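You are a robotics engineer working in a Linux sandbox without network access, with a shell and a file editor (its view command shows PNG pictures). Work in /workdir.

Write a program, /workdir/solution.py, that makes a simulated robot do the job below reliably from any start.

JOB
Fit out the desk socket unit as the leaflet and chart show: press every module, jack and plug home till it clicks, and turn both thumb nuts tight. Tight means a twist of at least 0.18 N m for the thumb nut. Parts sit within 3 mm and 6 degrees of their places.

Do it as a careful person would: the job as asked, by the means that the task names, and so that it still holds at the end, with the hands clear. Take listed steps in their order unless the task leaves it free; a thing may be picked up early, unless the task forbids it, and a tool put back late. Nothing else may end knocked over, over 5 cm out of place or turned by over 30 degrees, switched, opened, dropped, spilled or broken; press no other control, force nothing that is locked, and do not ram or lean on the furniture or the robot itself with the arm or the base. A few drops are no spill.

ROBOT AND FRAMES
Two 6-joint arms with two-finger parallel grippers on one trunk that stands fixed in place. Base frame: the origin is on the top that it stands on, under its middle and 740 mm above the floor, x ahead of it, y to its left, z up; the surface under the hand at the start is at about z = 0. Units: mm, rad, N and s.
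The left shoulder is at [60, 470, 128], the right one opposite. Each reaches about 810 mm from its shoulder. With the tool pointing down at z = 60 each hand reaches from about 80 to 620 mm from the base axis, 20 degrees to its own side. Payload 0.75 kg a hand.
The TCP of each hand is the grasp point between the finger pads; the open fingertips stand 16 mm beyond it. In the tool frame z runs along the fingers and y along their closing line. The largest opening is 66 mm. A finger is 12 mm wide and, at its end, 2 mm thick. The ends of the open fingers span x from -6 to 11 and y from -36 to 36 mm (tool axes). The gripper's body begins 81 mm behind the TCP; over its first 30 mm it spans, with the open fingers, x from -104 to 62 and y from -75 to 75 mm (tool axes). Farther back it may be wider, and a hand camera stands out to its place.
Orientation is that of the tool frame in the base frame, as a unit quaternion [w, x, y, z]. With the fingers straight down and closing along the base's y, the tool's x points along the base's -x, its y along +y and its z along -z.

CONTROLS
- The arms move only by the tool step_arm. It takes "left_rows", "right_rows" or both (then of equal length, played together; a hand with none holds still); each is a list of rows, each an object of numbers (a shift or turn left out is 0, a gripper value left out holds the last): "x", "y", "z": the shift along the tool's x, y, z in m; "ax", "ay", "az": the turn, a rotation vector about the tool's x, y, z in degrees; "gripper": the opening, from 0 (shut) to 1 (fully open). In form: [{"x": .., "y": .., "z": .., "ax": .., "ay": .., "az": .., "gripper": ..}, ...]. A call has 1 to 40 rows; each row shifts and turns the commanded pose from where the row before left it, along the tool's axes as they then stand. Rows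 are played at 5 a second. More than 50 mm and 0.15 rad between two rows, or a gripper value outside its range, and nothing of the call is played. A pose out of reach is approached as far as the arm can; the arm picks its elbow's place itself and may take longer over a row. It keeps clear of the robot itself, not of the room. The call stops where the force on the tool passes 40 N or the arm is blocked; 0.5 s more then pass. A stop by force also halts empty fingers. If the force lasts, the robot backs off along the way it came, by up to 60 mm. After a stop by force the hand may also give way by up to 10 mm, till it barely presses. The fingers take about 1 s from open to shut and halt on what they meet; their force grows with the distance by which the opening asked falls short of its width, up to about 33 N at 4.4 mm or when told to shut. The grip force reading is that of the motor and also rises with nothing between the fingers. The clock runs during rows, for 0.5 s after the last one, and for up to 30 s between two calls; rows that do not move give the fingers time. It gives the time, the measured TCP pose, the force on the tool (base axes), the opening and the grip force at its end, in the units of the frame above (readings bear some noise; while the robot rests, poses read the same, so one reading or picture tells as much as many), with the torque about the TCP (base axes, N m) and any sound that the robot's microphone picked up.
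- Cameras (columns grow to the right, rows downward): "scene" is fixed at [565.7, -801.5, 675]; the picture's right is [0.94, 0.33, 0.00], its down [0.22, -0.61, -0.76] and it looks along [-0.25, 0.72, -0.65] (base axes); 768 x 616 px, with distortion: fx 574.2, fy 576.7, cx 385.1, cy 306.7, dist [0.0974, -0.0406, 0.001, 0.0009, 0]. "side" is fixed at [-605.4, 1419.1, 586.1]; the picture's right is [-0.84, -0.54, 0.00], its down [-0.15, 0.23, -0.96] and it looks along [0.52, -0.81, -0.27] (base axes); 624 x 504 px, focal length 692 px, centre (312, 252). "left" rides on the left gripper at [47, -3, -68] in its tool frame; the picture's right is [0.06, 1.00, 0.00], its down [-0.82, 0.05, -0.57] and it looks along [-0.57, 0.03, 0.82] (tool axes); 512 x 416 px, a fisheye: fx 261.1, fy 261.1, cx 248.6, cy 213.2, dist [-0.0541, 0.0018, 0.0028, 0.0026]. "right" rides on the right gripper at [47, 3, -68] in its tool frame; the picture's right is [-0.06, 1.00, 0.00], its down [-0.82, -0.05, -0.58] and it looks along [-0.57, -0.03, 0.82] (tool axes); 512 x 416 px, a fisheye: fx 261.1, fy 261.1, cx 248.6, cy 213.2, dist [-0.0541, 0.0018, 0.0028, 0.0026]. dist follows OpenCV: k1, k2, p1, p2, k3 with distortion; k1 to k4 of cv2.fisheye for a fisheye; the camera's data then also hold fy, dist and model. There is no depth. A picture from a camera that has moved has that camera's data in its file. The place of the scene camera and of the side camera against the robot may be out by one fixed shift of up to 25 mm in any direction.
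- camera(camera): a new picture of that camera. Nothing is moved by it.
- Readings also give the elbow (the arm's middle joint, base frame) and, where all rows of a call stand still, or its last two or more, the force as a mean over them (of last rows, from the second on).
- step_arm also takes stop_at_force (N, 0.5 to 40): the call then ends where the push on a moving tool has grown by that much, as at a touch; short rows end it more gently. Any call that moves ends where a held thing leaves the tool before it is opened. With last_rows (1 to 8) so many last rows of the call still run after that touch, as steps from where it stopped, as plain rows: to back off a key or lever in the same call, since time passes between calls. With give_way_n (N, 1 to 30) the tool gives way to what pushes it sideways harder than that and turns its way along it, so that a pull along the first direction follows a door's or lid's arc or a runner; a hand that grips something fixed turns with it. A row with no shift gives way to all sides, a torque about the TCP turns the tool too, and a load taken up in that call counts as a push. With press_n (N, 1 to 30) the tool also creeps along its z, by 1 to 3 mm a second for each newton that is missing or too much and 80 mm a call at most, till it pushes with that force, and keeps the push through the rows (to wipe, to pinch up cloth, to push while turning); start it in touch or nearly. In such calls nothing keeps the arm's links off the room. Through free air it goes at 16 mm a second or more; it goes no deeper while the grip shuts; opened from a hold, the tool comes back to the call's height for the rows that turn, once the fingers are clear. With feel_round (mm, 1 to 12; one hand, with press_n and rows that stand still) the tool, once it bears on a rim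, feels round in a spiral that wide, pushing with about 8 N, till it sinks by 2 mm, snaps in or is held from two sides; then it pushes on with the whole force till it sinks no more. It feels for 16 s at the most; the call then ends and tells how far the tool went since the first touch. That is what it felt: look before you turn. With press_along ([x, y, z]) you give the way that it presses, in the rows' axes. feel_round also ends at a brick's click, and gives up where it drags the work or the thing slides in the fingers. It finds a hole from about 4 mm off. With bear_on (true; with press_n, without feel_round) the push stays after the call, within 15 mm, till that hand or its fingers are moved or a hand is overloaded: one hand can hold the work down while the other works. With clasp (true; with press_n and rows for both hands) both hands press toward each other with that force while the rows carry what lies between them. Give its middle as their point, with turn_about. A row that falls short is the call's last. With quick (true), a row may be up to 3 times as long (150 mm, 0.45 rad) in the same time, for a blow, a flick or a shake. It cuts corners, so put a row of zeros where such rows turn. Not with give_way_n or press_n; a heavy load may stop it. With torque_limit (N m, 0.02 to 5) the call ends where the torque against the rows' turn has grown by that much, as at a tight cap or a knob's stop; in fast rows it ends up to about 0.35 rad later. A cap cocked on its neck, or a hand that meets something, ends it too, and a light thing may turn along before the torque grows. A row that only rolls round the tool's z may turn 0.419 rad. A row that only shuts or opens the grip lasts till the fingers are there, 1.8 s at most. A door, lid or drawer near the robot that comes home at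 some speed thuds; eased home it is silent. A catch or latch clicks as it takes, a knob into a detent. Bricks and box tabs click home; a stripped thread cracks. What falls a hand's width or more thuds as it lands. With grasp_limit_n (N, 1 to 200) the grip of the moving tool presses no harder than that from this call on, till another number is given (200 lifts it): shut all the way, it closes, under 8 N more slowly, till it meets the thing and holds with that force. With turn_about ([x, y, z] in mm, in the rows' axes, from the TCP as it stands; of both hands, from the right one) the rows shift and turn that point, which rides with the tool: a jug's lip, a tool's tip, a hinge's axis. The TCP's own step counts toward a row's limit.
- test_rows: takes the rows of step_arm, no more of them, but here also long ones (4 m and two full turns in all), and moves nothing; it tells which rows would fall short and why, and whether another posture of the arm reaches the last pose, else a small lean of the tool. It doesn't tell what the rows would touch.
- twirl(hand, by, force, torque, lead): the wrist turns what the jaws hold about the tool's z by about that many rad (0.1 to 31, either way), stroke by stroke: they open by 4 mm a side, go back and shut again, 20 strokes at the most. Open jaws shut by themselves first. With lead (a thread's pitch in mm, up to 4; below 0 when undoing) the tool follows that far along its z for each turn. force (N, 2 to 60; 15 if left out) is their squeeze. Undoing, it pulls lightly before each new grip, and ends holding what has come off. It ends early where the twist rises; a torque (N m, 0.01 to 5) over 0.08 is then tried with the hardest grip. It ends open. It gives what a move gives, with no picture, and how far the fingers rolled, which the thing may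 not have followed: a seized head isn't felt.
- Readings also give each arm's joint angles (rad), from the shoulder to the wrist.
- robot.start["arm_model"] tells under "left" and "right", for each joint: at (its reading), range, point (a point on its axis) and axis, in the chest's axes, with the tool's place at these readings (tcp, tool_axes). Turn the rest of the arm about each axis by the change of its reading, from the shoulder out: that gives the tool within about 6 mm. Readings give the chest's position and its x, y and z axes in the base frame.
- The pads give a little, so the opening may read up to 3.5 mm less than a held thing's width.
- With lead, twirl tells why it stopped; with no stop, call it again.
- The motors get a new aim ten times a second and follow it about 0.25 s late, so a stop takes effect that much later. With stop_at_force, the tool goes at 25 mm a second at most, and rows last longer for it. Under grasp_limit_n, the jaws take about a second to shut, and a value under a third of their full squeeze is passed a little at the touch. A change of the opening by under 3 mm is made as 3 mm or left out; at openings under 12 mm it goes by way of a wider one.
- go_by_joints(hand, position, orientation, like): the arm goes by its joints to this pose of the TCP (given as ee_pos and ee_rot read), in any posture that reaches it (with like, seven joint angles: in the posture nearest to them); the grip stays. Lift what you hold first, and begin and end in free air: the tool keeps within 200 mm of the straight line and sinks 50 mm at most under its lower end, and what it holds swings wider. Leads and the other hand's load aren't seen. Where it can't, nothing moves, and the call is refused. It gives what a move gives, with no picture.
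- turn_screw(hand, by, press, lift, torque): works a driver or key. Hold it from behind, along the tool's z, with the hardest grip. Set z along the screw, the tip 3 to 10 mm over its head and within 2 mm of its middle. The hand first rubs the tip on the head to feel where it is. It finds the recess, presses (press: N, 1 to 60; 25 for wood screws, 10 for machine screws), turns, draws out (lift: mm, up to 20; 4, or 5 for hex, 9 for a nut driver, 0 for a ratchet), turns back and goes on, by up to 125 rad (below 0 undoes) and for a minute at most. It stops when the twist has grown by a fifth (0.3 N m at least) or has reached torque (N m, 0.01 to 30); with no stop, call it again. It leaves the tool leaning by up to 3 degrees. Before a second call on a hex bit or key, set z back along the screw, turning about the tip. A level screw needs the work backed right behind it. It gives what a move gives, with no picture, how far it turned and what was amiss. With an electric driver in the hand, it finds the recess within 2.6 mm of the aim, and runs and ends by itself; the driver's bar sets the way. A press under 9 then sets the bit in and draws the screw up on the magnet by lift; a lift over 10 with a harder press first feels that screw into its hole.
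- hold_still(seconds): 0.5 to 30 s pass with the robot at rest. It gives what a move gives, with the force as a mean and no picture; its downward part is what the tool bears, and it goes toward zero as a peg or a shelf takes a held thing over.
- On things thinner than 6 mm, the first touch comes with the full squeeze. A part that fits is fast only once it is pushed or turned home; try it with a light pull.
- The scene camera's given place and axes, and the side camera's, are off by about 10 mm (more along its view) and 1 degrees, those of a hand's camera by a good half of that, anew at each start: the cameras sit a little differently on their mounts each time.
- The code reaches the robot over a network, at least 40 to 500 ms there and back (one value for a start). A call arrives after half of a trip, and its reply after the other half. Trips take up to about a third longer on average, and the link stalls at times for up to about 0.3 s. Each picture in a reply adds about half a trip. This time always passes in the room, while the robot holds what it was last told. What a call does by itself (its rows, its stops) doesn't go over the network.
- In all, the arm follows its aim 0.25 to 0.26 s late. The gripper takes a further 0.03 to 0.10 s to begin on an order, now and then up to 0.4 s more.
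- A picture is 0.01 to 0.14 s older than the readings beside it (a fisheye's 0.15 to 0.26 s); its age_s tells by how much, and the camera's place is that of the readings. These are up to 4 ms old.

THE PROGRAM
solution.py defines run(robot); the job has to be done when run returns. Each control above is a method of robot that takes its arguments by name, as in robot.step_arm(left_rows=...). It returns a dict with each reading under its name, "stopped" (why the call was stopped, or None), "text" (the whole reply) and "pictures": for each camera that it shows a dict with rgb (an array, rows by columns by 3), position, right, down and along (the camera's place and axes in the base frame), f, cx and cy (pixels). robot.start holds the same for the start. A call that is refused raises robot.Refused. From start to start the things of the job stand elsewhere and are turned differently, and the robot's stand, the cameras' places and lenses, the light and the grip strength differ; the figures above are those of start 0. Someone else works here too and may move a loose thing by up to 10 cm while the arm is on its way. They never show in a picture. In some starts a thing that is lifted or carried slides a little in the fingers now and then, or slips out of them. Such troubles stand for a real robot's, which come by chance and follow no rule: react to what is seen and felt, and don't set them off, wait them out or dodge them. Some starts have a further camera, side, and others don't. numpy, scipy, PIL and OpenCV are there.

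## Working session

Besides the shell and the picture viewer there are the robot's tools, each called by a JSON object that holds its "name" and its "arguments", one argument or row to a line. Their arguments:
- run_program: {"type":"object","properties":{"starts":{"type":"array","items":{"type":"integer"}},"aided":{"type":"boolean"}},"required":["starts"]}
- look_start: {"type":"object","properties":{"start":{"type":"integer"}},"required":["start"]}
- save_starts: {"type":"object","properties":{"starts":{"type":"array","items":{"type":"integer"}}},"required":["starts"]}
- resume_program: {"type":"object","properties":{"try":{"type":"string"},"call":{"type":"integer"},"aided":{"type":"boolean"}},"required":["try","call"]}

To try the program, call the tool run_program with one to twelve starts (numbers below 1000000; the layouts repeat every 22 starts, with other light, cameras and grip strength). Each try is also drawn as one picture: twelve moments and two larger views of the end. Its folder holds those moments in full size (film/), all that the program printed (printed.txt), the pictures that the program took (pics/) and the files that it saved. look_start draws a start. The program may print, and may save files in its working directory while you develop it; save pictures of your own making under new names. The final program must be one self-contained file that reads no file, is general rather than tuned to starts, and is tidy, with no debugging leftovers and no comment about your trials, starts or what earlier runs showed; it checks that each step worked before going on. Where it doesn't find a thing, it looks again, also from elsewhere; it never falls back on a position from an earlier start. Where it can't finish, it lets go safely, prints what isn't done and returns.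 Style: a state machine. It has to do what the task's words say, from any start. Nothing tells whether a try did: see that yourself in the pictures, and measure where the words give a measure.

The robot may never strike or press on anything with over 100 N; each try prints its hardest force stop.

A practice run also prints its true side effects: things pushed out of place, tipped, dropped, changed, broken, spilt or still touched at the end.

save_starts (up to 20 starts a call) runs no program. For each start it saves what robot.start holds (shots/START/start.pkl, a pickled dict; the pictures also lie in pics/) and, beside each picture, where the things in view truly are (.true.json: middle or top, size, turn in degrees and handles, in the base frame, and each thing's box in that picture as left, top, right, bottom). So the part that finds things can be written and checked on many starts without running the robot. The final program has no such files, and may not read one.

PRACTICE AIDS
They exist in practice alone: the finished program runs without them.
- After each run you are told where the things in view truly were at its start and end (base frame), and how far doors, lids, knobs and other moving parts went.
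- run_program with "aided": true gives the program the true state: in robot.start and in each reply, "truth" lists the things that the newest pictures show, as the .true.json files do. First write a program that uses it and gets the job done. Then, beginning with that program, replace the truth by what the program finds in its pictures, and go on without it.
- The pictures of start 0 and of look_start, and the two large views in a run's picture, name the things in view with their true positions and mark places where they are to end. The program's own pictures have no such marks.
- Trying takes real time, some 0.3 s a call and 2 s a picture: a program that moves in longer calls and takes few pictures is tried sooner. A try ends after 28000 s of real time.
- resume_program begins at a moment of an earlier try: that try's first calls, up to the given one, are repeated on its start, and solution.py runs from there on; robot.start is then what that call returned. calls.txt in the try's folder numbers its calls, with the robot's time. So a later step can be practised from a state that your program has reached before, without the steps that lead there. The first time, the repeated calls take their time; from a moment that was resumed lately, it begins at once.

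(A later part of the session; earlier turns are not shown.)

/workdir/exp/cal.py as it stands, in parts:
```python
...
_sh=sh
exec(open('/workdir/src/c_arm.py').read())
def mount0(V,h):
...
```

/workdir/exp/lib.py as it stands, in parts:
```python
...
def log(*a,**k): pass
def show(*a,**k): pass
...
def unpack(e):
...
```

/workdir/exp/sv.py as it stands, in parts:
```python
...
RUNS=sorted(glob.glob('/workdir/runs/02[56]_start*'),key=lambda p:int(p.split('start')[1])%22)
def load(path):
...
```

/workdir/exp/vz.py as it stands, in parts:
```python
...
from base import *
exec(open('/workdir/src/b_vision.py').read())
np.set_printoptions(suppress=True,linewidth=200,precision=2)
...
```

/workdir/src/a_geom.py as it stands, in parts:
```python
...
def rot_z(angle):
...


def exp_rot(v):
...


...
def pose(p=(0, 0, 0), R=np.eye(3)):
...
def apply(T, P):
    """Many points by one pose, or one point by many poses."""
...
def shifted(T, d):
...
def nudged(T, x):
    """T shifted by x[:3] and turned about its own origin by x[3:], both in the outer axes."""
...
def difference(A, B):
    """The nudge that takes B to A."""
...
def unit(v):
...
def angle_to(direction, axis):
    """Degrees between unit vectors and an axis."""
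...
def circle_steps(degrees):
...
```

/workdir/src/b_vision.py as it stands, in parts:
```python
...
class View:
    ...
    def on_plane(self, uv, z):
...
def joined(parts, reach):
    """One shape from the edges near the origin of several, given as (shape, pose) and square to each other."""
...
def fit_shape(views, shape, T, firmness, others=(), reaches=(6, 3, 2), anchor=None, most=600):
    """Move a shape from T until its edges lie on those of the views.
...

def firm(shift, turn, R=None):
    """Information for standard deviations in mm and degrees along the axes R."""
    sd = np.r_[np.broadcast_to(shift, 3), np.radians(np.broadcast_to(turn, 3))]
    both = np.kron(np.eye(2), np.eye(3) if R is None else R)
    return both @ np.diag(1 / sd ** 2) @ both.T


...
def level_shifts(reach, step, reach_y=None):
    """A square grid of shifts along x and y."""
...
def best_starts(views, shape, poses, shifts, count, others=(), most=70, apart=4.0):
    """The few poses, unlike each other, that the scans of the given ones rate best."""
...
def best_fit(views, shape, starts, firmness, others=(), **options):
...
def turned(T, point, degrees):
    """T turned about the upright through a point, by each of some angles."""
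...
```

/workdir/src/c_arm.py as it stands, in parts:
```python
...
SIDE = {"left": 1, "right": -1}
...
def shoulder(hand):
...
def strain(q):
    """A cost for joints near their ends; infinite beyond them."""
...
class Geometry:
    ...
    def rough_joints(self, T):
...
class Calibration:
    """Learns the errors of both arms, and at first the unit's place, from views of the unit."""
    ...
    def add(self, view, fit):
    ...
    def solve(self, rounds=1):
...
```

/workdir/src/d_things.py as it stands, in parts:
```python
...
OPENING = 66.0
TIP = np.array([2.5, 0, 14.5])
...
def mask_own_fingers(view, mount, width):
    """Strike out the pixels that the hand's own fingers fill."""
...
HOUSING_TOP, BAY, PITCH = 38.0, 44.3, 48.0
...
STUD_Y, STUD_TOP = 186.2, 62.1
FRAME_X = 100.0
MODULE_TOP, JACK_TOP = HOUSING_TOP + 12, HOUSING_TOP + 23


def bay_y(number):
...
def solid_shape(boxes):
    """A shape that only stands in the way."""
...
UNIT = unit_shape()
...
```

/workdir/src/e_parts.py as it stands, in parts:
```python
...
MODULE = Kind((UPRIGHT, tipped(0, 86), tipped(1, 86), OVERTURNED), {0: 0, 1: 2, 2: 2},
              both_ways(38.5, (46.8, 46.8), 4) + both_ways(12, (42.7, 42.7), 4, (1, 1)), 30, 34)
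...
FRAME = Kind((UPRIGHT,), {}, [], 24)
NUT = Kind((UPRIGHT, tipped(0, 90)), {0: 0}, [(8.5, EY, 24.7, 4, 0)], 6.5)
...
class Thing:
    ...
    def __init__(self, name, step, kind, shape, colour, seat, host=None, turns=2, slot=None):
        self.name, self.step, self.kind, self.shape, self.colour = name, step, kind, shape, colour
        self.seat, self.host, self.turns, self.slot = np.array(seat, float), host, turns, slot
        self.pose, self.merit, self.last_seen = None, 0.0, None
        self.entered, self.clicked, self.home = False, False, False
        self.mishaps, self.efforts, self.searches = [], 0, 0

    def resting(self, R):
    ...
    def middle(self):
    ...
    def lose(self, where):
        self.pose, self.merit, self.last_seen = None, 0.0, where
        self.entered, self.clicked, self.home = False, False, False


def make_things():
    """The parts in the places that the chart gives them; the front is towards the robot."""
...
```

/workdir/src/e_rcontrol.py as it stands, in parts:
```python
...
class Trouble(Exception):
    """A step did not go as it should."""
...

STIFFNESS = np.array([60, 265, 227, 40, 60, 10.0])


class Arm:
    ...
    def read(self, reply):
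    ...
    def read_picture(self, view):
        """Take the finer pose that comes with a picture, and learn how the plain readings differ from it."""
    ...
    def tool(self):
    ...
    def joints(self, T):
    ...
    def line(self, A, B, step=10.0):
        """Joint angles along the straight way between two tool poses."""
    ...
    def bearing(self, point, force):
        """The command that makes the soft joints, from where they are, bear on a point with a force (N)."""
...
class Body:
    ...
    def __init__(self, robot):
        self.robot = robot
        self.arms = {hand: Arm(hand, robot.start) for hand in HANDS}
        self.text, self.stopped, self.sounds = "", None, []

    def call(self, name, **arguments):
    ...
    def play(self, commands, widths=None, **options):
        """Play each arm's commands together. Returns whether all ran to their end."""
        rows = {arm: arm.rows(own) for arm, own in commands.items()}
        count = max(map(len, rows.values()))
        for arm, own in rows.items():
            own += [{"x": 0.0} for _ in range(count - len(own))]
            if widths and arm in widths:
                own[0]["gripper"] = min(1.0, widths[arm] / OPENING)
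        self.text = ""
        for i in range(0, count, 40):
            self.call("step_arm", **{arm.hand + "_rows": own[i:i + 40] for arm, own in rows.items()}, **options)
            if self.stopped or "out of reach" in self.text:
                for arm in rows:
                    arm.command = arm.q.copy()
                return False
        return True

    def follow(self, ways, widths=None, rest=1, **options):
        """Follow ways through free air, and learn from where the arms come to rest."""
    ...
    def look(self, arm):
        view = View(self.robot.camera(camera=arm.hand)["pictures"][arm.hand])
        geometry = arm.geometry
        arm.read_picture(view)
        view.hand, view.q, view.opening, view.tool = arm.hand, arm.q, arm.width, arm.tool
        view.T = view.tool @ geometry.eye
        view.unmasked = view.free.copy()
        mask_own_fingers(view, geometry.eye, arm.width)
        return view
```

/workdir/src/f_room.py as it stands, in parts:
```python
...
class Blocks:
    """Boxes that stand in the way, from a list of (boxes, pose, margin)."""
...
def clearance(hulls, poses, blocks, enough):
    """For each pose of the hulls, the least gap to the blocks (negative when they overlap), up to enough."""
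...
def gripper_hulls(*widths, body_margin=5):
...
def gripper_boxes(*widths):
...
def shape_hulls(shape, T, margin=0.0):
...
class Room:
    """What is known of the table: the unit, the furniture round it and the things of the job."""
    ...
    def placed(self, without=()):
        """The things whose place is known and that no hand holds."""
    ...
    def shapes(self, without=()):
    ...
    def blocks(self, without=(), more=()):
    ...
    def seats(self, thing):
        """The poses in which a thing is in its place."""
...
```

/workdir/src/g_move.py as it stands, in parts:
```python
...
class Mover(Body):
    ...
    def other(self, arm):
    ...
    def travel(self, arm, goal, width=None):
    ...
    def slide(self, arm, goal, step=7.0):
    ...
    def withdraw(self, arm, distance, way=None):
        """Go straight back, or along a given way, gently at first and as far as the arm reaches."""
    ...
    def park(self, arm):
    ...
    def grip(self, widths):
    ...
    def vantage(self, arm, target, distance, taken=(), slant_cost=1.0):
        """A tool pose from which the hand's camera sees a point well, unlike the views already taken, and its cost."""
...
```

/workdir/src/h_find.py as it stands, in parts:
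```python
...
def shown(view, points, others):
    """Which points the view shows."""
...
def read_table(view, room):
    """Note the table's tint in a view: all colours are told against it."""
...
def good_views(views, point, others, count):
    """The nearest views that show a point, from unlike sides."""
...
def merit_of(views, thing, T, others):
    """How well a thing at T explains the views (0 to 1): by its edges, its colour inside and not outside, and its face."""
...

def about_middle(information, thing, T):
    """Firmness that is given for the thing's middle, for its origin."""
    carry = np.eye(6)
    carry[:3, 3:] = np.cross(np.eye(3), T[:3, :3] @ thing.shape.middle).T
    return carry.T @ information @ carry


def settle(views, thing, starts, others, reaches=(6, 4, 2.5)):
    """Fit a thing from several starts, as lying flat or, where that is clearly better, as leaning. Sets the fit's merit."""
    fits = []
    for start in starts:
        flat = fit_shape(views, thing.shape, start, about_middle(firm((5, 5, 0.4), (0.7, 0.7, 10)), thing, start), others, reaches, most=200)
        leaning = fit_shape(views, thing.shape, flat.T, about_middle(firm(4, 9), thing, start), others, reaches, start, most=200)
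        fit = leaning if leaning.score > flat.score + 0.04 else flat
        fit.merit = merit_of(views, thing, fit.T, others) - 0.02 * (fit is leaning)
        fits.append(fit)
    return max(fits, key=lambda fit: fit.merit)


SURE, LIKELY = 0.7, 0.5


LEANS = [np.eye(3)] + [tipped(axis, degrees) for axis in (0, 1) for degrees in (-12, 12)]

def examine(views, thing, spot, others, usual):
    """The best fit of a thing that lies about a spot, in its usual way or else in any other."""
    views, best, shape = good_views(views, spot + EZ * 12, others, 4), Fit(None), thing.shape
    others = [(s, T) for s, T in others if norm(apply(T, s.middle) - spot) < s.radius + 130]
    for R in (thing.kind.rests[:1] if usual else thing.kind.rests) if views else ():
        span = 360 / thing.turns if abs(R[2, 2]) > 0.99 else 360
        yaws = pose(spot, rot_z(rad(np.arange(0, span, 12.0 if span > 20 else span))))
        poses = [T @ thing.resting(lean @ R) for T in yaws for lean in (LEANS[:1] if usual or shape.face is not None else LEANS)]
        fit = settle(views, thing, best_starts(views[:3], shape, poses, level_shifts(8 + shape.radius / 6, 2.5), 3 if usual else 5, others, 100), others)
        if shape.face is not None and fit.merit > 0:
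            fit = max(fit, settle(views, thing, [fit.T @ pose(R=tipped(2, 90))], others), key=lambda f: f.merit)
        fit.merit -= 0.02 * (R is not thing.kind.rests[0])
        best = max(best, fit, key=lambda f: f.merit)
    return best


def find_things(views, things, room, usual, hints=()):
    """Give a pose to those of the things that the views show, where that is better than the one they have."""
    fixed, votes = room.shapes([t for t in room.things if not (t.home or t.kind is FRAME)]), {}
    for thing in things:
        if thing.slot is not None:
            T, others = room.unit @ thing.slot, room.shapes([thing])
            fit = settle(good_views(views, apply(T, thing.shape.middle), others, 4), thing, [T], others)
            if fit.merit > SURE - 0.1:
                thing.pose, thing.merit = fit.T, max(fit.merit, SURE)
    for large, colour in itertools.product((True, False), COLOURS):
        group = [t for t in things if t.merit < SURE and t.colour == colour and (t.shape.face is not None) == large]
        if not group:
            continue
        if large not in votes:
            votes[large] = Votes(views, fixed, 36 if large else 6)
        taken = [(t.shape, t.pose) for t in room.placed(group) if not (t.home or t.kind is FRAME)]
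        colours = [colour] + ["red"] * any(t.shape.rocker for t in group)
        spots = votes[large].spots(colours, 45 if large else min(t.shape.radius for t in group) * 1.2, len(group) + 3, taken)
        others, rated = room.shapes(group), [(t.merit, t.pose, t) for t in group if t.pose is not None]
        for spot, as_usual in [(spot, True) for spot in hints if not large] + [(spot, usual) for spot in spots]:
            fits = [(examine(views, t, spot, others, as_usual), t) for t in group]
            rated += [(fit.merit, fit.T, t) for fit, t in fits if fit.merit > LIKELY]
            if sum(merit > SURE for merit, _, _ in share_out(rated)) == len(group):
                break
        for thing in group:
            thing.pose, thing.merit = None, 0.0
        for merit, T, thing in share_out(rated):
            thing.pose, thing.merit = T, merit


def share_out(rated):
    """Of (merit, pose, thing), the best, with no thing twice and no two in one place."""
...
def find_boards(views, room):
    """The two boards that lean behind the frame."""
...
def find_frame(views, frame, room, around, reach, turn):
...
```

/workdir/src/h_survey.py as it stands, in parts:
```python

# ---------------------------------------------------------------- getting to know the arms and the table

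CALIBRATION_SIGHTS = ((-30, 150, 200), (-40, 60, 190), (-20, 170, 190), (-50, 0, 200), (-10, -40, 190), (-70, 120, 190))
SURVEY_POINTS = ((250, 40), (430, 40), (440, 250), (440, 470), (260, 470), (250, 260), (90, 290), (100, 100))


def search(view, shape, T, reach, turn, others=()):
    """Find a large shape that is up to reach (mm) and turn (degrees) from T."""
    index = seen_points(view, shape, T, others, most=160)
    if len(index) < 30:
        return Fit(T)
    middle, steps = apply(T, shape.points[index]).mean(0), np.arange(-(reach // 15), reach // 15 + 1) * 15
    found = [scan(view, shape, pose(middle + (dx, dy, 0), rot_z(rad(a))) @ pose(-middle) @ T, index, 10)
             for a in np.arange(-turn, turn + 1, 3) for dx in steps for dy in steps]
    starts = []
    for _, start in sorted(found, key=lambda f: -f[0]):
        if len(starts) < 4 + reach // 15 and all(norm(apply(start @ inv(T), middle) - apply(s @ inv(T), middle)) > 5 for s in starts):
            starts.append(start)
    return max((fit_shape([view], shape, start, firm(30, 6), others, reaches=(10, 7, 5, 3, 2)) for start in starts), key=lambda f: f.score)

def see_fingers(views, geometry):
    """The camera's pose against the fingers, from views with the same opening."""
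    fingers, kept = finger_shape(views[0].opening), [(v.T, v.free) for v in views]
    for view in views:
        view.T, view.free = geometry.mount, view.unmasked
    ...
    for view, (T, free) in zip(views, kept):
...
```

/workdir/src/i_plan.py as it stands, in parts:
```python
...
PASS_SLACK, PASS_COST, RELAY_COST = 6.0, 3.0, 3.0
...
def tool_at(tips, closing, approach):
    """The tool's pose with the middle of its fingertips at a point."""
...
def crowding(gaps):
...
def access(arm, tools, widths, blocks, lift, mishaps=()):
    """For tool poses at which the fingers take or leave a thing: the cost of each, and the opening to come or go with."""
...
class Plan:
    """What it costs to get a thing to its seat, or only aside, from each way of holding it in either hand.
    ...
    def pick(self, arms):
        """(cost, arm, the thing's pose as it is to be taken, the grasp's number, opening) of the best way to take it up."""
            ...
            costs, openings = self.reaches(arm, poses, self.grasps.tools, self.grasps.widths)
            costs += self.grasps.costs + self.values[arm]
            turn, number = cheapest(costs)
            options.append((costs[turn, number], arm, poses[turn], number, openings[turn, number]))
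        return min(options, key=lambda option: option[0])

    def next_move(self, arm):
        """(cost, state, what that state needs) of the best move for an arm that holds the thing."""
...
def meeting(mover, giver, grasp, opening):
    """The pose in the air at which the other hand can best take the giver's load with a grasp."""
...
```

```bash
cd /workdir; python - <<'EOF'
def sub(path, old, new, count=1):
    s=open(path).read(); assert old in s, (path, old); open(path,'w').write(s.replace(old,new,count))
sub('src/h_find.py','''def about_middle(information, thing, T):
    """Firmness that is given for the thing's middle, for its origin."""
    carry = np.eye(6)
    carry[:3, 3:] = np.cross(np.eye(3), T[:3, :3] @ thing.shape.middle).T
    return carry.T @ information @ carry


''','')
sub('src/b_vision.py','''def firm(shift, turn, R=None):
    """Information for standard deviations in mm and degrees along the axes R."""
    sd = np.r_[np.broadcast_to(shift, 3), np.radians(np.broadcast_to(turn, 3))]
    both = np.kron(np.eye(2), np.eye(3) if R is None else R)
    return both @ np.diag(1 / sd ** 2) @ both.T''','''def firm(shift, turn, R=np.eye(3), lever=(0, 0, 0)):
    """Information for standard deviations in mm and degrees along the axes R, at a point that lies at lever from the origin."""
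    sd = np.r_[np.broadcast_to(shift, 3), np.radians(np.broadcast_to(turn, 3))]
    carry = np.eye(6)
    carry[:3, 3:] = np.cross(np.eye(3), lever).T
    carry = np.kron(np.eye(2), R.T) @ carry
    return carry.T @ np.diag(1 / sd ** 2) @ carry''')
sub('src/c_arm.py','''    carry = np.eye(6)
    carry[:3, 3:] = np.cross(np.eye(3), -np.asarray(lever, float)).T
    spread = carry @ np.linalg.inv(firm(shift, turn)) @ carry.T
    return''','''    spread = np.linalg.inv(firm(shift, turn, lever=lever))
    return''')
sub('src/h_find.py','''        flat = fit_shape(views, thing.shape, start, about_middle(firm((5, 5, 0.4), (0.7, 0.7, 10)), thing, start), others, reaches, most=200)
        leaning = fit_shape(views, thing.shape, flat.T, about_middle(firm(4, 9), thing, start), others, reaches, start, most=200)''',
'''        lever = start[:3, :3] @ thing.shape.middle
        flat = fit_shape(views, thing.shape, start, firm((5, 5, 0.4), (0.7, 0.7, 10), lever=lever), others, reaches, most=200)
        leaning = fit_shape(views, thing.shape, flat.T, firm(4, 9, lever=lever), others, reaches, start, most=200)''')
sub('src/h_find.py','''    others = [(s, T) for s, T in others if norm(apply(T, s.middle) - spot) < s.radius + 130]
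''','''    others = [(s, T) for s, T in others if norm(apply(T, s.middle) - spot) < s.radius + 130]
    key = (usual, *np.round(spot / 10), *(view.number for view in views[:2]))
    if key in thing.examined:
        return best
    thing.examined.add(key)
''')
sub('src/h_find.py','''        others, rated = room.shapes(group), [(t.merit, t.pose, t) for t in group if t.pose is not None]
''','''        others = room.shapes(group)
        fits = [(settle(good_views(views, t.middle, others, 4), t, [t.pose], others), t) for t in group if t.pose is not None]
        rated = [(fit.merit, fit.T, t) for fit, t in fits if fit.merit > LIKELY]
''')
sub('src/h_find.py','''            fits = [(examine(views, t, spot, others, as_usual), t) for t in group]
            rated += [(fit.merit, fit.T, t) for fit, t in fits if fit.merit > LIKELY]
            if sum(merit > SURE for merit, _, _ in share_out(rated)) == len(group):
                break
''','''            if sum(merit > SURE for merit, _, _ in share_out(rated)) == len(group):
                break
            fits = [(examine(views, t, spot, others, as_usual), t) for t in group]
            rated += [(fit.merit, fit.T, t) for fit, t in fits if fit.merit > LIKELY]
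''')
sub('src/e_parts.py','''        self.pose, self.merit, self.last_seen = None, 0.0, None
        self.entered, self.clicked, self.home = False, False, False
        self.mishaps, self.efforts, self.searches = [], 0, 0
''','''        self.mishaps, self.efforts, self.presses, self.searches = [], 0, 0, 0
        self.lose(None)
''')
sub('src/e_parts.py','''        self.pose, self.merit, self.last_seen = None, 0.0, where
''','''        self.pose, self.merit, self.last_seen, self.examined = None, 0.0, where, set()
''')
sub('src/e_rcontrol.py','''        self.text, self.stopped, self.sounds = "", None, []''','''        self.text, self.stopped, self.sounds, self.pictures = "", None, [], itertools.count()''')
sub('src/e_rcontrol.py','''        view.hand, view.q, view.opening, view.tool = arm.hand, arm.q, arm.width, arm.tool''','''        view.number, view.hand, view.q, view.opening, view.tool = next(self.pictures), arm.hand, arm.q, arm.width, arm.tool''')
sub('src/e_rcontrol.py','''self.pictures = "", None, [], itertools.count()''','''self.pictures = "", None, [], 0''')
sub('src/e_rcontrol.py','''view.tool = next(self.pictures), arm.hand''','''view.tool = self.pictures, arm.hand''')
sub('src/e_rcontrol.py','''        geometry = arm.geometry
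        arm.read_picture(view)''','''        geometry, self.pictures = arm.geometry, self.pictures + 1
        arm.read_picture(view)''')
sub('src/e_rcontrol.py','''            if self.stopped or "out of reach" in self.text:
                for arm in rows:
                    arm.command = arm.q.copy()
                return False
        return True
''','''            whole = not self.stopped and "out of reach" not in self.text
            if not whole or "press_n" in options:
                for arm in rows:
                    arm.command = arm.q.copy()
            if any(arm.load and arm.width < EMPTY for arm in self.arms.values()):
                raise Trouble("a thing left the fingers")
            if not whole:
                return False
        return True
''')
sub('src/e_rcontrol.py','STIFFNESS = np.array([60, 265, 227, 40, 60, 10.0])\n','STIFFNESS = np.array([60, 265, 227, 40, 60, 10.0])\nEMPTY = 1.8\n')
sub('src/i_plan.py','''            costs += self.grasps.costs + self.values[arm]
''','''            costs += self.grasps.costs + self.values[arm]
            costs += 0.15 * norm((poses[:, None] @ self.grasps.tools - arm.tool)[..., :3, :3], axis=(2, 3))
''')
s=open('src/h_survey.py').read()
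fingers=s[s.index('def see_fingers'):]
open('src/h_survey.py','w').write('''

# ---------------------------------------------------------------- getting to know the arms and the table

CALIBRATION_SIGHTS = ((-30, 150, 200), (-40, 60, 190), (-20, 170, 190), (-50, 0, 200), (-10, -40, 190), (-70, 120, 190))
SURVEY_POINTS = ((250, 40), (430, 40), (440, 250), (440, 470), (260, 470), (250, 260), (90, 290), (100, 100))
PAD = TIP - 4 * EZ


def search_unit(view, T, reach):
    """Find the unit when it is up to reach (mm) from T."""
    poses = turned(T, view.on_plane(view.centre, 30)[0], np.arange(-6, 7, 2))
    poses = [shifted(S, d) for d in level_shifts(reach + 15, 45) for S in poses]
    starts = best_starts([view], UNIT, poses, level_shifts(min(reach, 24), 3), 5 + reach // 8, most=160, apart=8)
    return best_fit([view], UNIT, starts, firm(30, 6), reaches=(10, 7, 5, 3, 2), most=400)


'''+fingers+'''

class Scout(Mover):
    """Learns the arms' errors from pictures of the unit, and finds out where things are."""

    def look(self, arm):
        view = super().look(arm)
        view.table = self.room.table_tints.get(arm.hand)
        return view

    def calibrate(self, arm, calibration, reach):
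        """Look at the unit in several postures, and at the hand's own fingers."""
        room, side, views, good = self.room, SIDE[arm.hand], [], 0
        for x, y, distance in ((None, None, None),) + CALIBRATION_SIGHTS:
            goal = self.vantage(arm, apply(room.unit, (x, y * side, 30)), distance, views, 0.3)[0] if views else pose((270, 70 * side, 200), DOWN)
            if goal is None:
                continue
            self.travel(arm, goal, OPENING)
            views.append(self.look(arm))
            fit = search_unit(views[-1], room.unit, (reach, 24, 24, 12)[min(good, 3)])
            log("cal", arm.hand, "%.2f" % fit.score, difference(fit.T, room.unit)[:3])
            if fit.score > 0.5:
                calibration.add(views[-1], fit)
                calibration.solve(3)
                room.unit, good = calibration.unit, good + 1
        if good < 4:
            raise Trouble("the unit is not to be seen")
        arm.geometry.eye, score = see_fingers(views[:3], arm.geometry)
        log("fingers %.2f" % score)
        calibration.solve()
        return views

    def survey(self):
        """Calibrate both arms and take pictures of the whole table."""
        room, views = self.room, []
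        calibration = Calibration({hand: arm.geometry for hand, arm in self.arms.items()}, room.unit)
        for arm, reach in zip(self.arms.values(), (105, 60)):
            self.park(self.other(arm))
            views += self.calibrate(arm, calibration, reach)
            for x, y in SURVEY_POINTS:
                goal, _ = self.vantage(arm, np.array([x, y * SIDE[arm.hand], 0.0]), 235)
                if goal is not None:
                    self.travel(arm, goal, OPENING)
                    views.append(self.look(arm))
                    fit = fit_shape(views[-1:], UNIT, room.unit, firm(3, 0.7))
                    if fit.score > 0.5 and fit.seen > 60:
                        calibration.add(views[-1], fit)
                        calibration.solve()
                        room.unit = calibration.unit
        return [self.registered(view) for view in views]

    def registered(self, view):
        """A wide view, set right by the calibration and by the unit in it."""
        geometry = self.arms[view.hand].geometry
        view.T, view.free = geometry.tool(view.q) @ geometry.eye, view.unmasked.copy()
        mask_own_fingers(view, geometry.eye, view.opening)
        fit = fit_shape([view], UNIT, self.room.unit, firm(1.5, 0.3), self.room.shapes()[1:])
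        if fit.score > 0.5 and fit.seen > 60:
            view.T = self.room.unit @ inv(fit.T) @ view.T
        read_table(view, self.room)
        return view

    def glance(self, point, distance, taken, slant_cost=1.0):
        """A list with a picture of a point, unlike those taken, or an empty one if no hand gets there."""
        options = [(self.vantage(arm, point, distance, taken, slant_cost), arm) for arm in self.arms.values()]
        (goal, _), arm = min(options, key=lambda o: o[0][1] + norm(o[1].tool[:3, 3] - point) / 300)
        if goal is None:
            return []
        self.park(self.other(arm))
        self.travel(arm, goal, OPENING)
        return [self.registered(self.look(arm))]

    def seek(self, things, around, views=()):
        """Look for things until they are sure: round a point, in the bays, then all over the table; closely where one may be."""
        room, views, neared = self.room, list(views), []
        bays = [apply(room.unit, (0, bay_y(k), 4)) for k in range(1, 8) if not any(t.home and t.seat[1] == bay_y(k) for t in room.things)]
        sights = [(bay, 175, 4.0) for bay in bays[::2]] + [(np.array([x, y * side, 0.0]), 200, 1.0) for x, y in SURVEY_POINTS for side in (1, -1)]
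        if around is not None:
            around = around * (1, 1, 0)
            sights = [(around, 200, 1.0)] * 2 + sorted(sights, key=lambda sight: norm(sight[0] - around))
        while True:
            if len(views) > 1:
                find_things(views, things, room, False, bays)
            log("seek", len(views), [(t.name, round(t.merit, 2), None if t.pose is None else t.middle.round()) for t in things])
            things = [t for t in things if t.merit < SURE]
            fresh = [t for t in things if t.pose is not None and all(norm(t.middle - point) > 15 for point in neared)]
            things = [t for t in things if t in fresh or t.merit < CREDIBLE]
            if fresh:
                neared.append(fresh[0].middle)
                for _ in range(2):
                    views += self.glance(neared[-1], 135, views[-1:], 0.7)
            elif things and sights:
                point, distance, slant_cost = sights.pop(0)
                views += self.glance(point, distance, views[-30:], slant_cost)
            else:
                return

    def seek_frame(self, frame):
        around = self.room.unit @ pose((FRAME_X, 0, 12))
        views = []
        for y in (200, 60, -60, -200):
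            views += self.glance(apply(around, (-20, y, 0)), 230, views)
        for height in (0, -12):
            if frame.pose is None:
                find_frame(views, frame, self.room, shifted(around, EZ * height), 110, 24)

    def sight_lying(self, view, thing, reach):
        """Set a thing's pose right by a close view. Returns whether it is there, as far as the view can tell."""
        others = self.room.shapes([thing])
        starts = best_starts([view], thing.shape, turned(thing.pose, thing.middle, np.arange(-2, 3) * reach / 1.5), level_shifts(reach, 1.5), 2, others, 100, 2)
        known, fit = settle([view], thing, [thing.pose], others), settle([view], thing, starts or [thing.pose], others)
        fit = fit if fit.merit > known.merit + 0.02 else known
        log("  lying %.2f %.2f" % (fit.merit, fit.score), difference(fit.T, thing.pose) * (1, 1, 1, 57, 57, 57))
        show(view, "lying", thing, fit.T)
        if fit.merit > LIKELY:
            thing.pose = fit.T
            return True
        return shown(view, apply(thing.pose, thing.shape.inner), others).mean() < 0.4

    def sight_load(self, arm, view):
        """Set right how a held thing sits in the fingers."""
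        shape, R, pad = arm.load.shape, view.tool[:3, :3], apply(view.tool, PAD)
        others, T = self.room.shapes(), view.tool @ arm.grasp

        def fitted(start):
            return fit_shape([view], shape, start, firm((1.3, 0.35, 1.0), (0.7, 3, 0.7), R, pad - start[:3, 3]), others, (4, 3, 2), most=300)

        best = fitted(T)
        for reach, turns in ((6, range(-18, 19, 6)), (15, range(-90, 91, 9))):
            poses = [pose(pad, exp_rot(R[:, 1] * rad(turn))) @ pose(-pad) @ T for turn in turns]
            for fit in map(fitted, best_starts([view], shape, poses, level_shifts(reach, 1.5)[:, (0, 2, 1)] @ R.T, 3, others, 100, 2)):
                best = fit if fit.score > max(best.score + 0.05, 0.4) else best
            if best.score > 0.45:
                break
        log("  load %.2f" % best.score, (inv(view.tool) @ best.T - arm.grasp)[:3, 3], np.degrees(R.T @ difference(best.T, T)[3:]), arm.width)
        show(view, "load", arm.load, best.T)
        if best.score > 0.3:
            arm.grasp = inv(view.tool) @ best.T

    def sight_place(self, view, point, others, host=None):
        """Set a close view right by what is fitted round a point of the unit. Returns how the arm misplaces that point's surroundings."""
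        room = self.room
        origin = room.unit @ pose(point)
        fitted = [t for t in room.placed() if t.home]
        loose = [(t.shape, t.pose) for t in room.placed(fitted)] + others
        near = joined([(UNIT, inv(origin) @ room.unit)] + [(t.shape, inv(origin) @ t.pose) for t in fitted], 85)
        starts = [origin] + best_starts([view], near, [origin], level_shifts(4, 1), 1, loose, 200)
        fit = best_fit([view], near, starts, firm((1.5, 1.5, 0.7), 0.25), loose, reaches=(5, 3, 2), anchor=origin)
        error = fit.T @ inv(origin) if fit.score > 0.3 else pose()
        log("  place %.2f %d" % (fit.score, fit.seen), (fit.T - origin)[:3, 3])
        if host:
            around = [(t.shape, error @ t.pose) for t in fitted if t is not host] + loose
            fit = fit_shape([view], host.shape, error @ host.pose, firm((0.5, 0.5, 0.3), (0.2, 0.2, 0.7)), around, (3, 2))
            error = fit.T @ inv(host.pose) if fit.score > 0.4 else error
            log("  host %.2f %d" % (fit.score, fit.seen), apply(error, origin[:3, 3]) - origin[:3, 3])
        view.T = inv(error) @ view.T
        return error

    def sight_seated(self, view, thing):
        """Set right the pose of a thing that is in its seat or over it. Returns the fit's merit and the arm's error there."""
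        error = self.sight_place(view, thing.seat + EZ * thing.kind.depth, [], thing.host)
        seat, others = min(self.room.seats(thing), key=lambda S: norm(S - thing.pose)), self.room.shapes([thing])
        poses = shifted(seat, np.outer(np.arange(-NUT_TRAVEL if thing.kind is NUT else 0, thing.kind.depth + 2, 1.3), EZ))
        starts = [shifted(seat, EZ * (thing.pose - seat)[2, 3])] + best_starts([view], thing.shape, poses, level_shifts(0.5, 0.5), 3, others, 150, 2)
        fit = best_fit([view], thing.shape, starts, firm((0.4, 0.4, 2), 1.2), others, reaches=(4, 3, 2), most=300)
        thing.pose, merit = fit.T, merit_of([view], thing, fit.T, others)
        log("  seated %.2f %.2f" % (merit, fit.score), difference(fit.T, seat) * (1, 1, 1, 57, 57, 57))
        show(view, "seated", thing, fit.T)
        return merit, error
''')
sub('src/h_find.py','SURE, LIKELY = 0.7, 0.5\n\n\n','SURE, CREDIBLE, LIKELY = 0.7, 0.62, 0.5\n')
sub('src/d_things.py','MODULE_TOP, JACK_TOP = HOUSING_TOP + 12, HOUSING_TOP + 23\n','NUT_TRAVEL = 7.6\n')
EOF
cat > src/k_job.py <<'EOF'


# ---------------------------------------------------------------- the job

State = enum.Enum("State", "SURVEY CHOOSE SEEK APPROACH TAKE DECIDE HAND_OVER SET_DOWN INSERT INSPECT PRESS TIGHTEN "
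                           "TAKE_FRAME SET_FRAME RECOVER FINISH END")
MOST_EFFORTS, MOST_TROUBLES = 24, 80
TIGHT = 0.25


def backed(T, distance):
    return T @ pose((0, 0, -distance))


def lifted(T, height):
    return shifted(T, EZ * height)


class Job:
    """The state machine. Each state is the method of its name, and returns the next state."""

    def __init__(self, robot):
        self.room = Room(make_things())
        self.body = Scout(robot, self.room)
        self.arms = list(self.body.arms.values())
        self.thing, self.plan, self.arm, self.detail, self.attempt = None, None, None, None, None
        self.troubles = 0

    def run(self, state=State.SURVEY):
        while state is not State.END:
            log(state.name, self.thing and self.thing.name, job=self, state=state)
            self.attempt = None if state is not State.RECOVER else self.attempt
            try:
                state = getattr(self, state.name.lower())()
            except Trouble as trouble:
                log("TROUBLE", trouble)
                self.troubles, self.reason = self.troubles + 1, trouble
                state = State.END if state is State.FINISH else State.RECOVER if self.troubles < MOST_TROUBLES else State.FINISH
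            self.listen()
        undone = [thing.name for thing in self.room.things if not thing.home]
        print("Not done: " + ", ".join(undone) if undone else "Every part has clicked home and both thumb nuts are tight.")

    def listen(self):
        """Note what has clicked in and what has popped out. Returns whether the thing in hand is clicked in."""
        sounds, self.body.sounds = self.body.sounds, []
        for sound in sounds:
            fast = [t for t in self.room.things if t.clicked]
            if sound != "pop" and self.thing:
                self.thing.clicked = True
            elif fast:
                loosened = self.thing if self.thing in fast else min(fast, key=lambda t: min(norm(t.middle - a.tool[:3, 3]) for a in self.arms))
                loosened.clicked, loosened.home = False, False
        return bool(self.thing and self.thing.clicked)

    def survey(self):
        room = self.room
        views = self.body.survey()
        frame, loose = next(t for t in room.things if t.kind is FRAME), [t for t in room.things if t.kind is not FRAME]
        find_frame(views, frame, room, room.unit @ pose((FRAME_X, 0, 12)), 15, 4)
        find_boards(views, room)
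        find_things(views, loose, room, True)
        room.unexplored = []
        log("unit", room.unit[:3, 3], [(t.name, round(t.merit, 2)) for t in room.things if t.merit < SURE])
        self.body.seek([t for t in loose if t.merit < SURE], None, views)
        for thing in loose:
            thing.searches = int(thing.pose is None)
        left, right = (t for t in loose if t.kind is NUT)
        if left.pose is not None and right.pose is not None and left.pose[1, 3] < right.pose[1, 3]:
            left.pose, right.pose = right.pose, left.pose
        return State.CHOOSE

    def in_the_way(self, thing, margin):
        """The loose things that are on a thing's way into its seat, or that lie on the frame."""
        seat = self.room.seats(thing)[0]
        poses = lifted(seat, np.arange(2, thing.kind.depth + 25, 8)[:, None])
        if thing.kind is FRAME:
            poses = np.concatenate([poses, lifted(thing.pose, np.array([[8], [20]]))])
        hulls = shape_hulls(thing.shape, pose())
        return [t for t in self.room.placed([thing]) if not (t.home or t.entered or t.kind is FRAME)
                and clearance(hulls, poses, Blocks([(t.shape.boxes, t.pose, 0)]), margin + 1).min() < margin]

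    def takes_up(self, thing, aside):
        """Plan for a thing, and tell whether there is a way."""
        self.thing, thing.efforts = thing, thing.efforts + 1
        self.plan = Plan(self.body, thing, aside)
        return np.isfinite(self.plan.pick(self.arms)[0])

    def choose(self):
        """Take the leaflet's steps in their order; first find what is lost, and clear away what is in the way."""
        todo = [t for t in self.room.things if not t.home]
        step = min((t.step for t in todo), default=0)
        self.thing = next((t for t in todo if t.pose is None and t.searches < (3 if t.step == step else 1)), None)
        if self.thing:
            return State.SEEK
        due = [t for t in todo if t.step == step and t.pose is not None and t.efforts < MOST_EFFORTS]
        due.sort(key=lambda t: (not t.entered, t.efforts // 8, round(t.shape.hi[2]), abs(t.middle[1])))
        blockers = {t: [] if t.entered else self.in_the_way(t, -1) for t in due}
        for blocker in dict.fromkeys(sum(blockers.values(), [])):
            if blocker.efforts < MOST_EFFORTS and self.takes_up(blocker, True):
                return State.APPROACH
        for thing in (t for t in due if not blockers[t]):
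            if thing.kind is FRAME or thing.entered:
                self.thing, thing.efforts = thing, thing.efforts + 1
                return State.TAKE_FRAME if thing.kind is FRAME else State.TIGHTEN if thing.kind is NUT else State.PRESS
            if self.takes_up(thing, False):
                return State.APPROACH
        for thing in due:
            near = [t for t in self.room.placed([thing]) if not (t.home or t.entered or t.kind is FRAME)
                    and norm(t.middle - thing.middle) < t.shape.radius + thing.shape.radius + 25]
            for neighbour in near + self.in_the_way(thing, 25):
                if neighbour.efforts < MOST_EFFORTS and self.takes_up(neighbour, True):
                    return State.APPROACH
        return State.FINISH

    def seek(self):
        thing = self.thing
        thing.searches += 1
        if thing.kind is FRAME:
            self.body.seek_frame(thing)
        else:
            self.body.seek([thing], thing.last_seen)
        if thing.pose is not None:
            thing.searches = 0
        return State.CHOOSE

    def stand_off(self, arms):
        """Go near the best grasp. Returns the grasp's number."""
        cost, self.arm, self.thing.pose, number, opening = self.plan.pick(arms)
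        if not np.isfinite(cost):
            raise Trouble("no way to take it")
        goal = self.thing.pose @ self.plan.grasps.tools[number]
        self.attempt, goal = (self.arm.hand, goal), lifted(backed(goal, 25), 28)
        log("  pick %.1f" % cost, self.arm.hand, "site", self.plan.grasps.points[number][2], self.plan.grasps.widths[number], "open", opening, "tilt %.0f" % angle_to(goal[:3, 2], -EZ), self.thing.middle)
        if np.abs(difference(goal, self.arm.tool) / (12, 12, 12, 0.2, 0.2, 0.2)).max() > 1 or abs(opening - self.arm.width) > 2:
            self.body.park(self.body.other(self.arm))
            self.body.travel(self.arm, goal, opening)
        return number

    def approach(self):
        self.stand_off(self.arms)
        if self.body.sight_lying(self.body.look(self.arm), self.thing, 7.5):
            return State.TAKE
        self.thing.lose(self.thing.middle)
        return State.CHOOSE

    def close_on(self, arm, number, T):
        """Shut the fingers on the thing at T, which they square and centre."""
        grasps, opening = self.plan.grasps, arm.width
        self.body.grip({arm: 0})
        log("  shut", arm.width, grasps.widths[number], arm.force)
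        if abs(arm.width + 0.7 - grasps.widths[number]) > 2.6:
            self.body.grip({arm: opening})
            raise Trouble("the fingers did not shut on it as they should")
        T = inv(self.reached) @ T
        point, closing = apply(T, grasps.points[number]), T[:3, :3] @ grasps.tools[number, :3, 1]
        arm.grasp = pose(point * (1, 0, 1), exp_rot(np.cross(closing, EY))) @ pose(-point) @ T
        arm.load, arm.held_width = self.thing, grasps.widths[number]

    def reach(self, arm, goal):
        self.body.slide(arm, goal, 5)
        self.reached = arm.tool
        log("  reached", apply(inv(goal), arm.tool[:3, 3]), arm.force)
        if norm(apply(arm.tool, TIP) - apply(goal, TIP)) > 5:
            raise Trouble("the fingers were held up")

    def take(self):
        body, thing = self.body, self.thing
        number = self.stand_off([self.arm])
        arm, grasp = self.arm, self.plan.grasps.tools[number]
        body.slide(arm, backed(thing.pose @ grasp, 18), 10)
        body.sight_lying(body.look(arm), thing, 3)
        self.reach(arm, thing.pose @ grasp)
        self.close_on(arm, number, thing.pose)
        thing.lose(thing.middle)
        body.withdraw(arm, 60, EZ)
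        body.sight_load(arm, body.look(arm))
        return State.DECIDE

    def decide(self):
        self.thing.efforts += 1
        cost, state, self.detail = self.plan.next_move(self.arm)
        if not self.plan.aside and (self.thing.efforts > MOST_EFFORTS or not np.isfinite(cost)):
            self.plan = Plan(self.body, self.thing, True)
            cost, state, self.detail = self.plan.next_move(self.arm)
        log("  next %.1f" % cost, self.arm.hand, "tilt %.0f" % angle_to(inv(self.arm.grasp)[:3, 2], -EZ))
        if np.isfinite(cost) and self.thing.efforts < MOST_EFFORTS + 5:
            return state
        self.put_off([self.arm])
        return State.CHOOSE

    def put_off(self, arms):
        """Lower what the hands hold till it bears, and let go."""
        for _ in range(3):
            heights = [arm.tool[2, 3] for arm in arms]
            self.body.play({arm: [arm.command] * 25 for arm in arms}, press_n=4, press_along=(-arms[0].tool[2, :3]).tolist())
            if max(height - arm.tool[2, 3] for height, arm in zip(heights, arms)) < 40:
                break
        for arm in arms:
            arm.load.lose(apply(arm.tool, TIP))
        self.let_go({arm: arm.width + 12 for arm in arms})

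    def let_go(self, openings, distance=22, rise=30):
        for arm in openings:
            arm.load = None
        self.body.grip(openings)
        for arm in openings:
            self.body.withdraw(arm, distance)
            if rise:
                self.body.withdraw(arm, rise, EZ)

    def hand_over(self):
        body, thing, giver, number = self.body, self.thing, self.arm, self.detail
        taker, grasp = body.other(giver), self.plan.grasps.tools[number]
        opening, self.attempt = self.plan.grasps.widths[number] + 2 * PASS_SLACK, ("pass", grasp)
        place = meeting(body, giver, grasp, opening)
        log("  meet", place[:3, 3], "site", self.plan.grasps.points[number][2], self.plan.grasps.widths[number], "V %.0f" % angle_to(grasp[:3, 2], inv(giver.grasp)[:3, 2]))
        body.park(taker)
        body.travel(giver, place @ inv(giver.grasp))
        body.sight_load(giver, body.look(giver))
        T, views = giver.tool @ giver.grasp, []
        body.travel(taker, backed(T @ grasp, 62), opening)
        views.append(body.look(taker))
        body.slide(taker, backed(T @ grasp, 22), 10)
        views.append(body.look(taker))
        hand = solid_shape(gripper_boxes(giver.width))
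        fits = [fit_shape(views, thing.shape, shifted(T, d), firm(2.5, 1.0, lever=T[:3, :3] @ thing.shape.middle), [(hand, shifted(giver.tool, d))], (5, 3, 2), T, 200)
                for d in np.r_[np.zeros((1, 3)), np.eye(3) * 2.5, np.eye(3) * -2.5]]
        fit = max(fits, key=lambda f: f.score)
        log("  offered %.2f" % fit.score, difference(fit.T, T) * (1, 1, 1, 57, 57, 57))
        show(views[1], "offered", thing, fit.T)
        T = fit.T if fit.score > 0.35 else T
        self.reach(taker, T @ grasp)
        self.close_on(taker, number, T)
        self.arm = taker
        self.let_go({giver: giver.held_width + 2 * PASS_SLACK}, 65, 0)
        body.sight_load(taker, body.look(taker))
        body.park(giver)
        return State.DECIDE

    def set_down(self):
        body, arm, thing, (place, opening) = self.body, self.arm, self.thing, self.detail
        self.attempt = arm.hand, place @ inv(arm.grasp)
        log("  down at", apply(place, thing.shape.middle), place[2, :3])
        body.park(body.other(arm))
        body.travel(arm, lifted(place, 50) @ inv(arm.grasp))
        body.sight_load(arm, body.look(arm))
        body.slide(arm, lifted(place, 8) @ inv(arm.grasp), 10)
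        body.slide(arm, lifted(place, -1) @ inv(arm.grasp), 2.5)
        height = (arm.tool @ arm.grasp - place)[2, 3]
        log("  down", (arm.tool @ arm.grasp - place)[:3, 3], arm.force)
        if height > 5:
            raise Trouble("something is under it")
        thing.pose, thing.merit = lifted(arm.tool @ arm.grasp, -height), SURE
        self.let_go({arm: opening})
        return State.CHOOSE

    def feel(self, arm, force):
        """Press down and feel round for the hole."""
        self.body.play({arm: [arm.command] * 3}, press_n=force, feel_round=3, press_along=(-arm.tool[2, :3]).tolist())

    def push(self, arm, point, forces):
        """Push straight down at a point, ever harder till it clicks, and ease off."""
        for force in forces:
            if self.listen():
                break
            command = arm.bearing(point, -EZ * force)
            whole = self.body.play({arm: list(np.linspace(arm.command, command, 4)[1:]) + [command] * 3})
            log("  push", force, "%.1f" % apply(arm.tool, TIP)[2], arm.force)
            if not whole:
                break
        for _ in range(2):
            self.body.play({arm: [arm.bearing(point, -EZ)] * 2})

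    def insert(self):
        body, arm, thing, (seat, opening) = self.body, self.arm, self.thing, self.detail
        depth, self.attempt = thing.kind.depth, (arm.hand, seat @ inv(arm.grasp))
        inward = unit((shoulder(arm.hand) - seat[:3, 3]) * (1, 1, 0))
        body.park(body.other(arm))
        body.travel(arm, lifted(seat, depth + 30) @ inv(arm.grasp))
        for offset in (inward, 0 * inward, 2.2 * inward, np.cross(EZ, inward) * 1.5 + inward, np.cross(inward, EZ) * 1.5 + inward):
            body.slide(arm, lifted(seat, depth + 10) @ inv(arm.grasp))
            view = body.look(arm)
            body.sight_load(arm, view)
            found = body.sight_place(view, thing.seat + EZ * depth, [(thing.shape, view.tool @ arm.grasp)], thing.host) @ seat
            body.slide(arm, shifted(found, EZ * (depth + 2) + offset) @ inv(arm.grasp), 3)
            log("  over", (arm.tool @ arm.grasp - found)[:3, 3], inward)
            self.feel(arm, 6 if thing.kind is NUT else 20)
            log("  felt", (arm.tool @ arm.grasp - found)[:3, 3], arm.force)
            if thing.kind is not NUT and not self.listen() and (arm.tool @ arm.grasp - found)[2, 3] < depth - 2.5:
                self.push(arm, found[:3, 3], (16, 25))
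            if not self.listen():
                body.sight_load(arm, body.look(arm))
            height = 0.0 if thing.clicked else (arm.tool @ arm.grasp - found)[2, 3]
            if height < depth - np.clip(0.4 * depth, 3.5, 9):
                thing.pose, thing.entered, thing.presses = lifted(seat, height), True, 0
                self.let_go({arm: opening}, 30, 0)
                return State.INSPECT
            body.withdraw(arm, depth + 16 - height, EZ)
        raise Trouble("it does not go in")

    def inspect(self):
        """A part is home when it has clicked and is seen to sit low."""
        thing = self.thing
        seat = min(self.room.seats(thing), key=lambda S: norm(S - thing.pose))
        merit, _ = self.body.sight_seated(self.body.look(self.arm), thing)
        height = (thing.pose - seat)[2, 3]
        if self.listen() and (height < 1.8 or thing.presses > 1):
            thing.pose, thing.home = seat, True
        elif merit < 0.4 and not thing.clicked:
            thing.lose(seat[:3, 3])
        elif thing.presses > 2:
            thing.entered = False
        self.body.withdraw(self.arm, 25, EZ)
        return State.CHOOSE

    def come_over(self, point, width, turns):
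        """Bring the best placed hand, upright, over a point of the thing in its seat. Returns its pose there, as it sees it."""
        body, thing, options = self.body, self.thing, []
        tools = np.array([tool_at(apply(thing.pose, point), self.room.unit[:3, :3] @ rot_z(rad(turn)) @ EY, -EZ) for turn in turns])
        gaps = clearance(gripper_hulls(width), tools, self.room.blocks([thing]), 8)
        for arm in self.arms:
            q = arm.geometry.rough_joints(tools)
            costs = strain(q) + strain(arm.geometry.rough_joints(lifted(tools, 30))) + crowding(gaps) + 0.1 * np.nan_to_num(np.abs(q - arm.q)).sum(1)
            options.append((costs.min(), arm, tools[costs.argmin()]))
        cost, self.arm, goal = min(options, key=lambda option: option[0])
        if not np.isfinite(cost):
            raise Trouble("no hand gets there")
        body.park(body.other(self.arm))
        body.travel(self.arm, lifted(goal, 30), width)
        merit, error = body.sight_seated(body.look(self.arm), thing)
        if merit < 0.4 and not thing.clicked:
            thing.lose(thing.middle)
            raise Trouble("it is not in its seat")
        return error @ tool_at(apply(thing.pose, point), goal[:3, 1], -EZ)

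    def press(self):
        """Press a part home with the fingertips."""
        thing = self.thing
        thing.presses += 1
        top = EZ * (42 if thing.kind is MODULE else thing.shape.hi[2])
        goal = self.come_over(top, thing.kind.straddle, (0, 180) if thing.kind.straddle else (0, 90, 180, 270))
        self.body.slide(self.arm, lifted(goal, 1), 5)
        clicked, thing.clicked = thing.clicked, False
        self.push(self.arm, apply(goal, TIP), (10, 18) if clicked else (10, 18, 26, 32, 32))
        thing.clicked = self.listen() or clicked
        self.body.withdraw(self.arm, 30)
        self.body.grip({self.arm: 50})
        return State.INSPECT

    def tighten(self):
        """Turn a thumb nut on by some turns; it is home when the twist has risen and it is seen to be down on the frame."""
        body, nut = self.body, self.thing
        goal = self.come_over(EZ * 4.5, 44, range(0, 360, 30))
        arm, seat = self.arm, lifted(self.room.seats(nut)[0], -NUT_TRAVEL)
        self.reach(arm, goal @ pose((TIP[0], 0, 0)))
        body.grip({arm: 0})
        stopped = ""
        if abs(arm.width - 24.3) < 2.5:
            body.call("twirl", hand=arm.hand, by=18, force=15, torque=TIGHT, lead=1.0)
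            arm.command, stopped = arm.q.copy(), body.stopped or ""
        log("  twirled", arm.width, arm.q[5], arm.tool[:3, 3] - seat[:3, 3])
        body.grip({arm: 44})
        body.withdraw(arm, 30, EZ)
        body.sight_seated(body.look(arm), nut)
        if "twist" in stopped and (nut.pose - seat)[2, 3] < 3:
            nut.pose, nut.home = seat, True
        return State.CHOOSE

    def take_frame(self):
        """Take the frame by both ends."""
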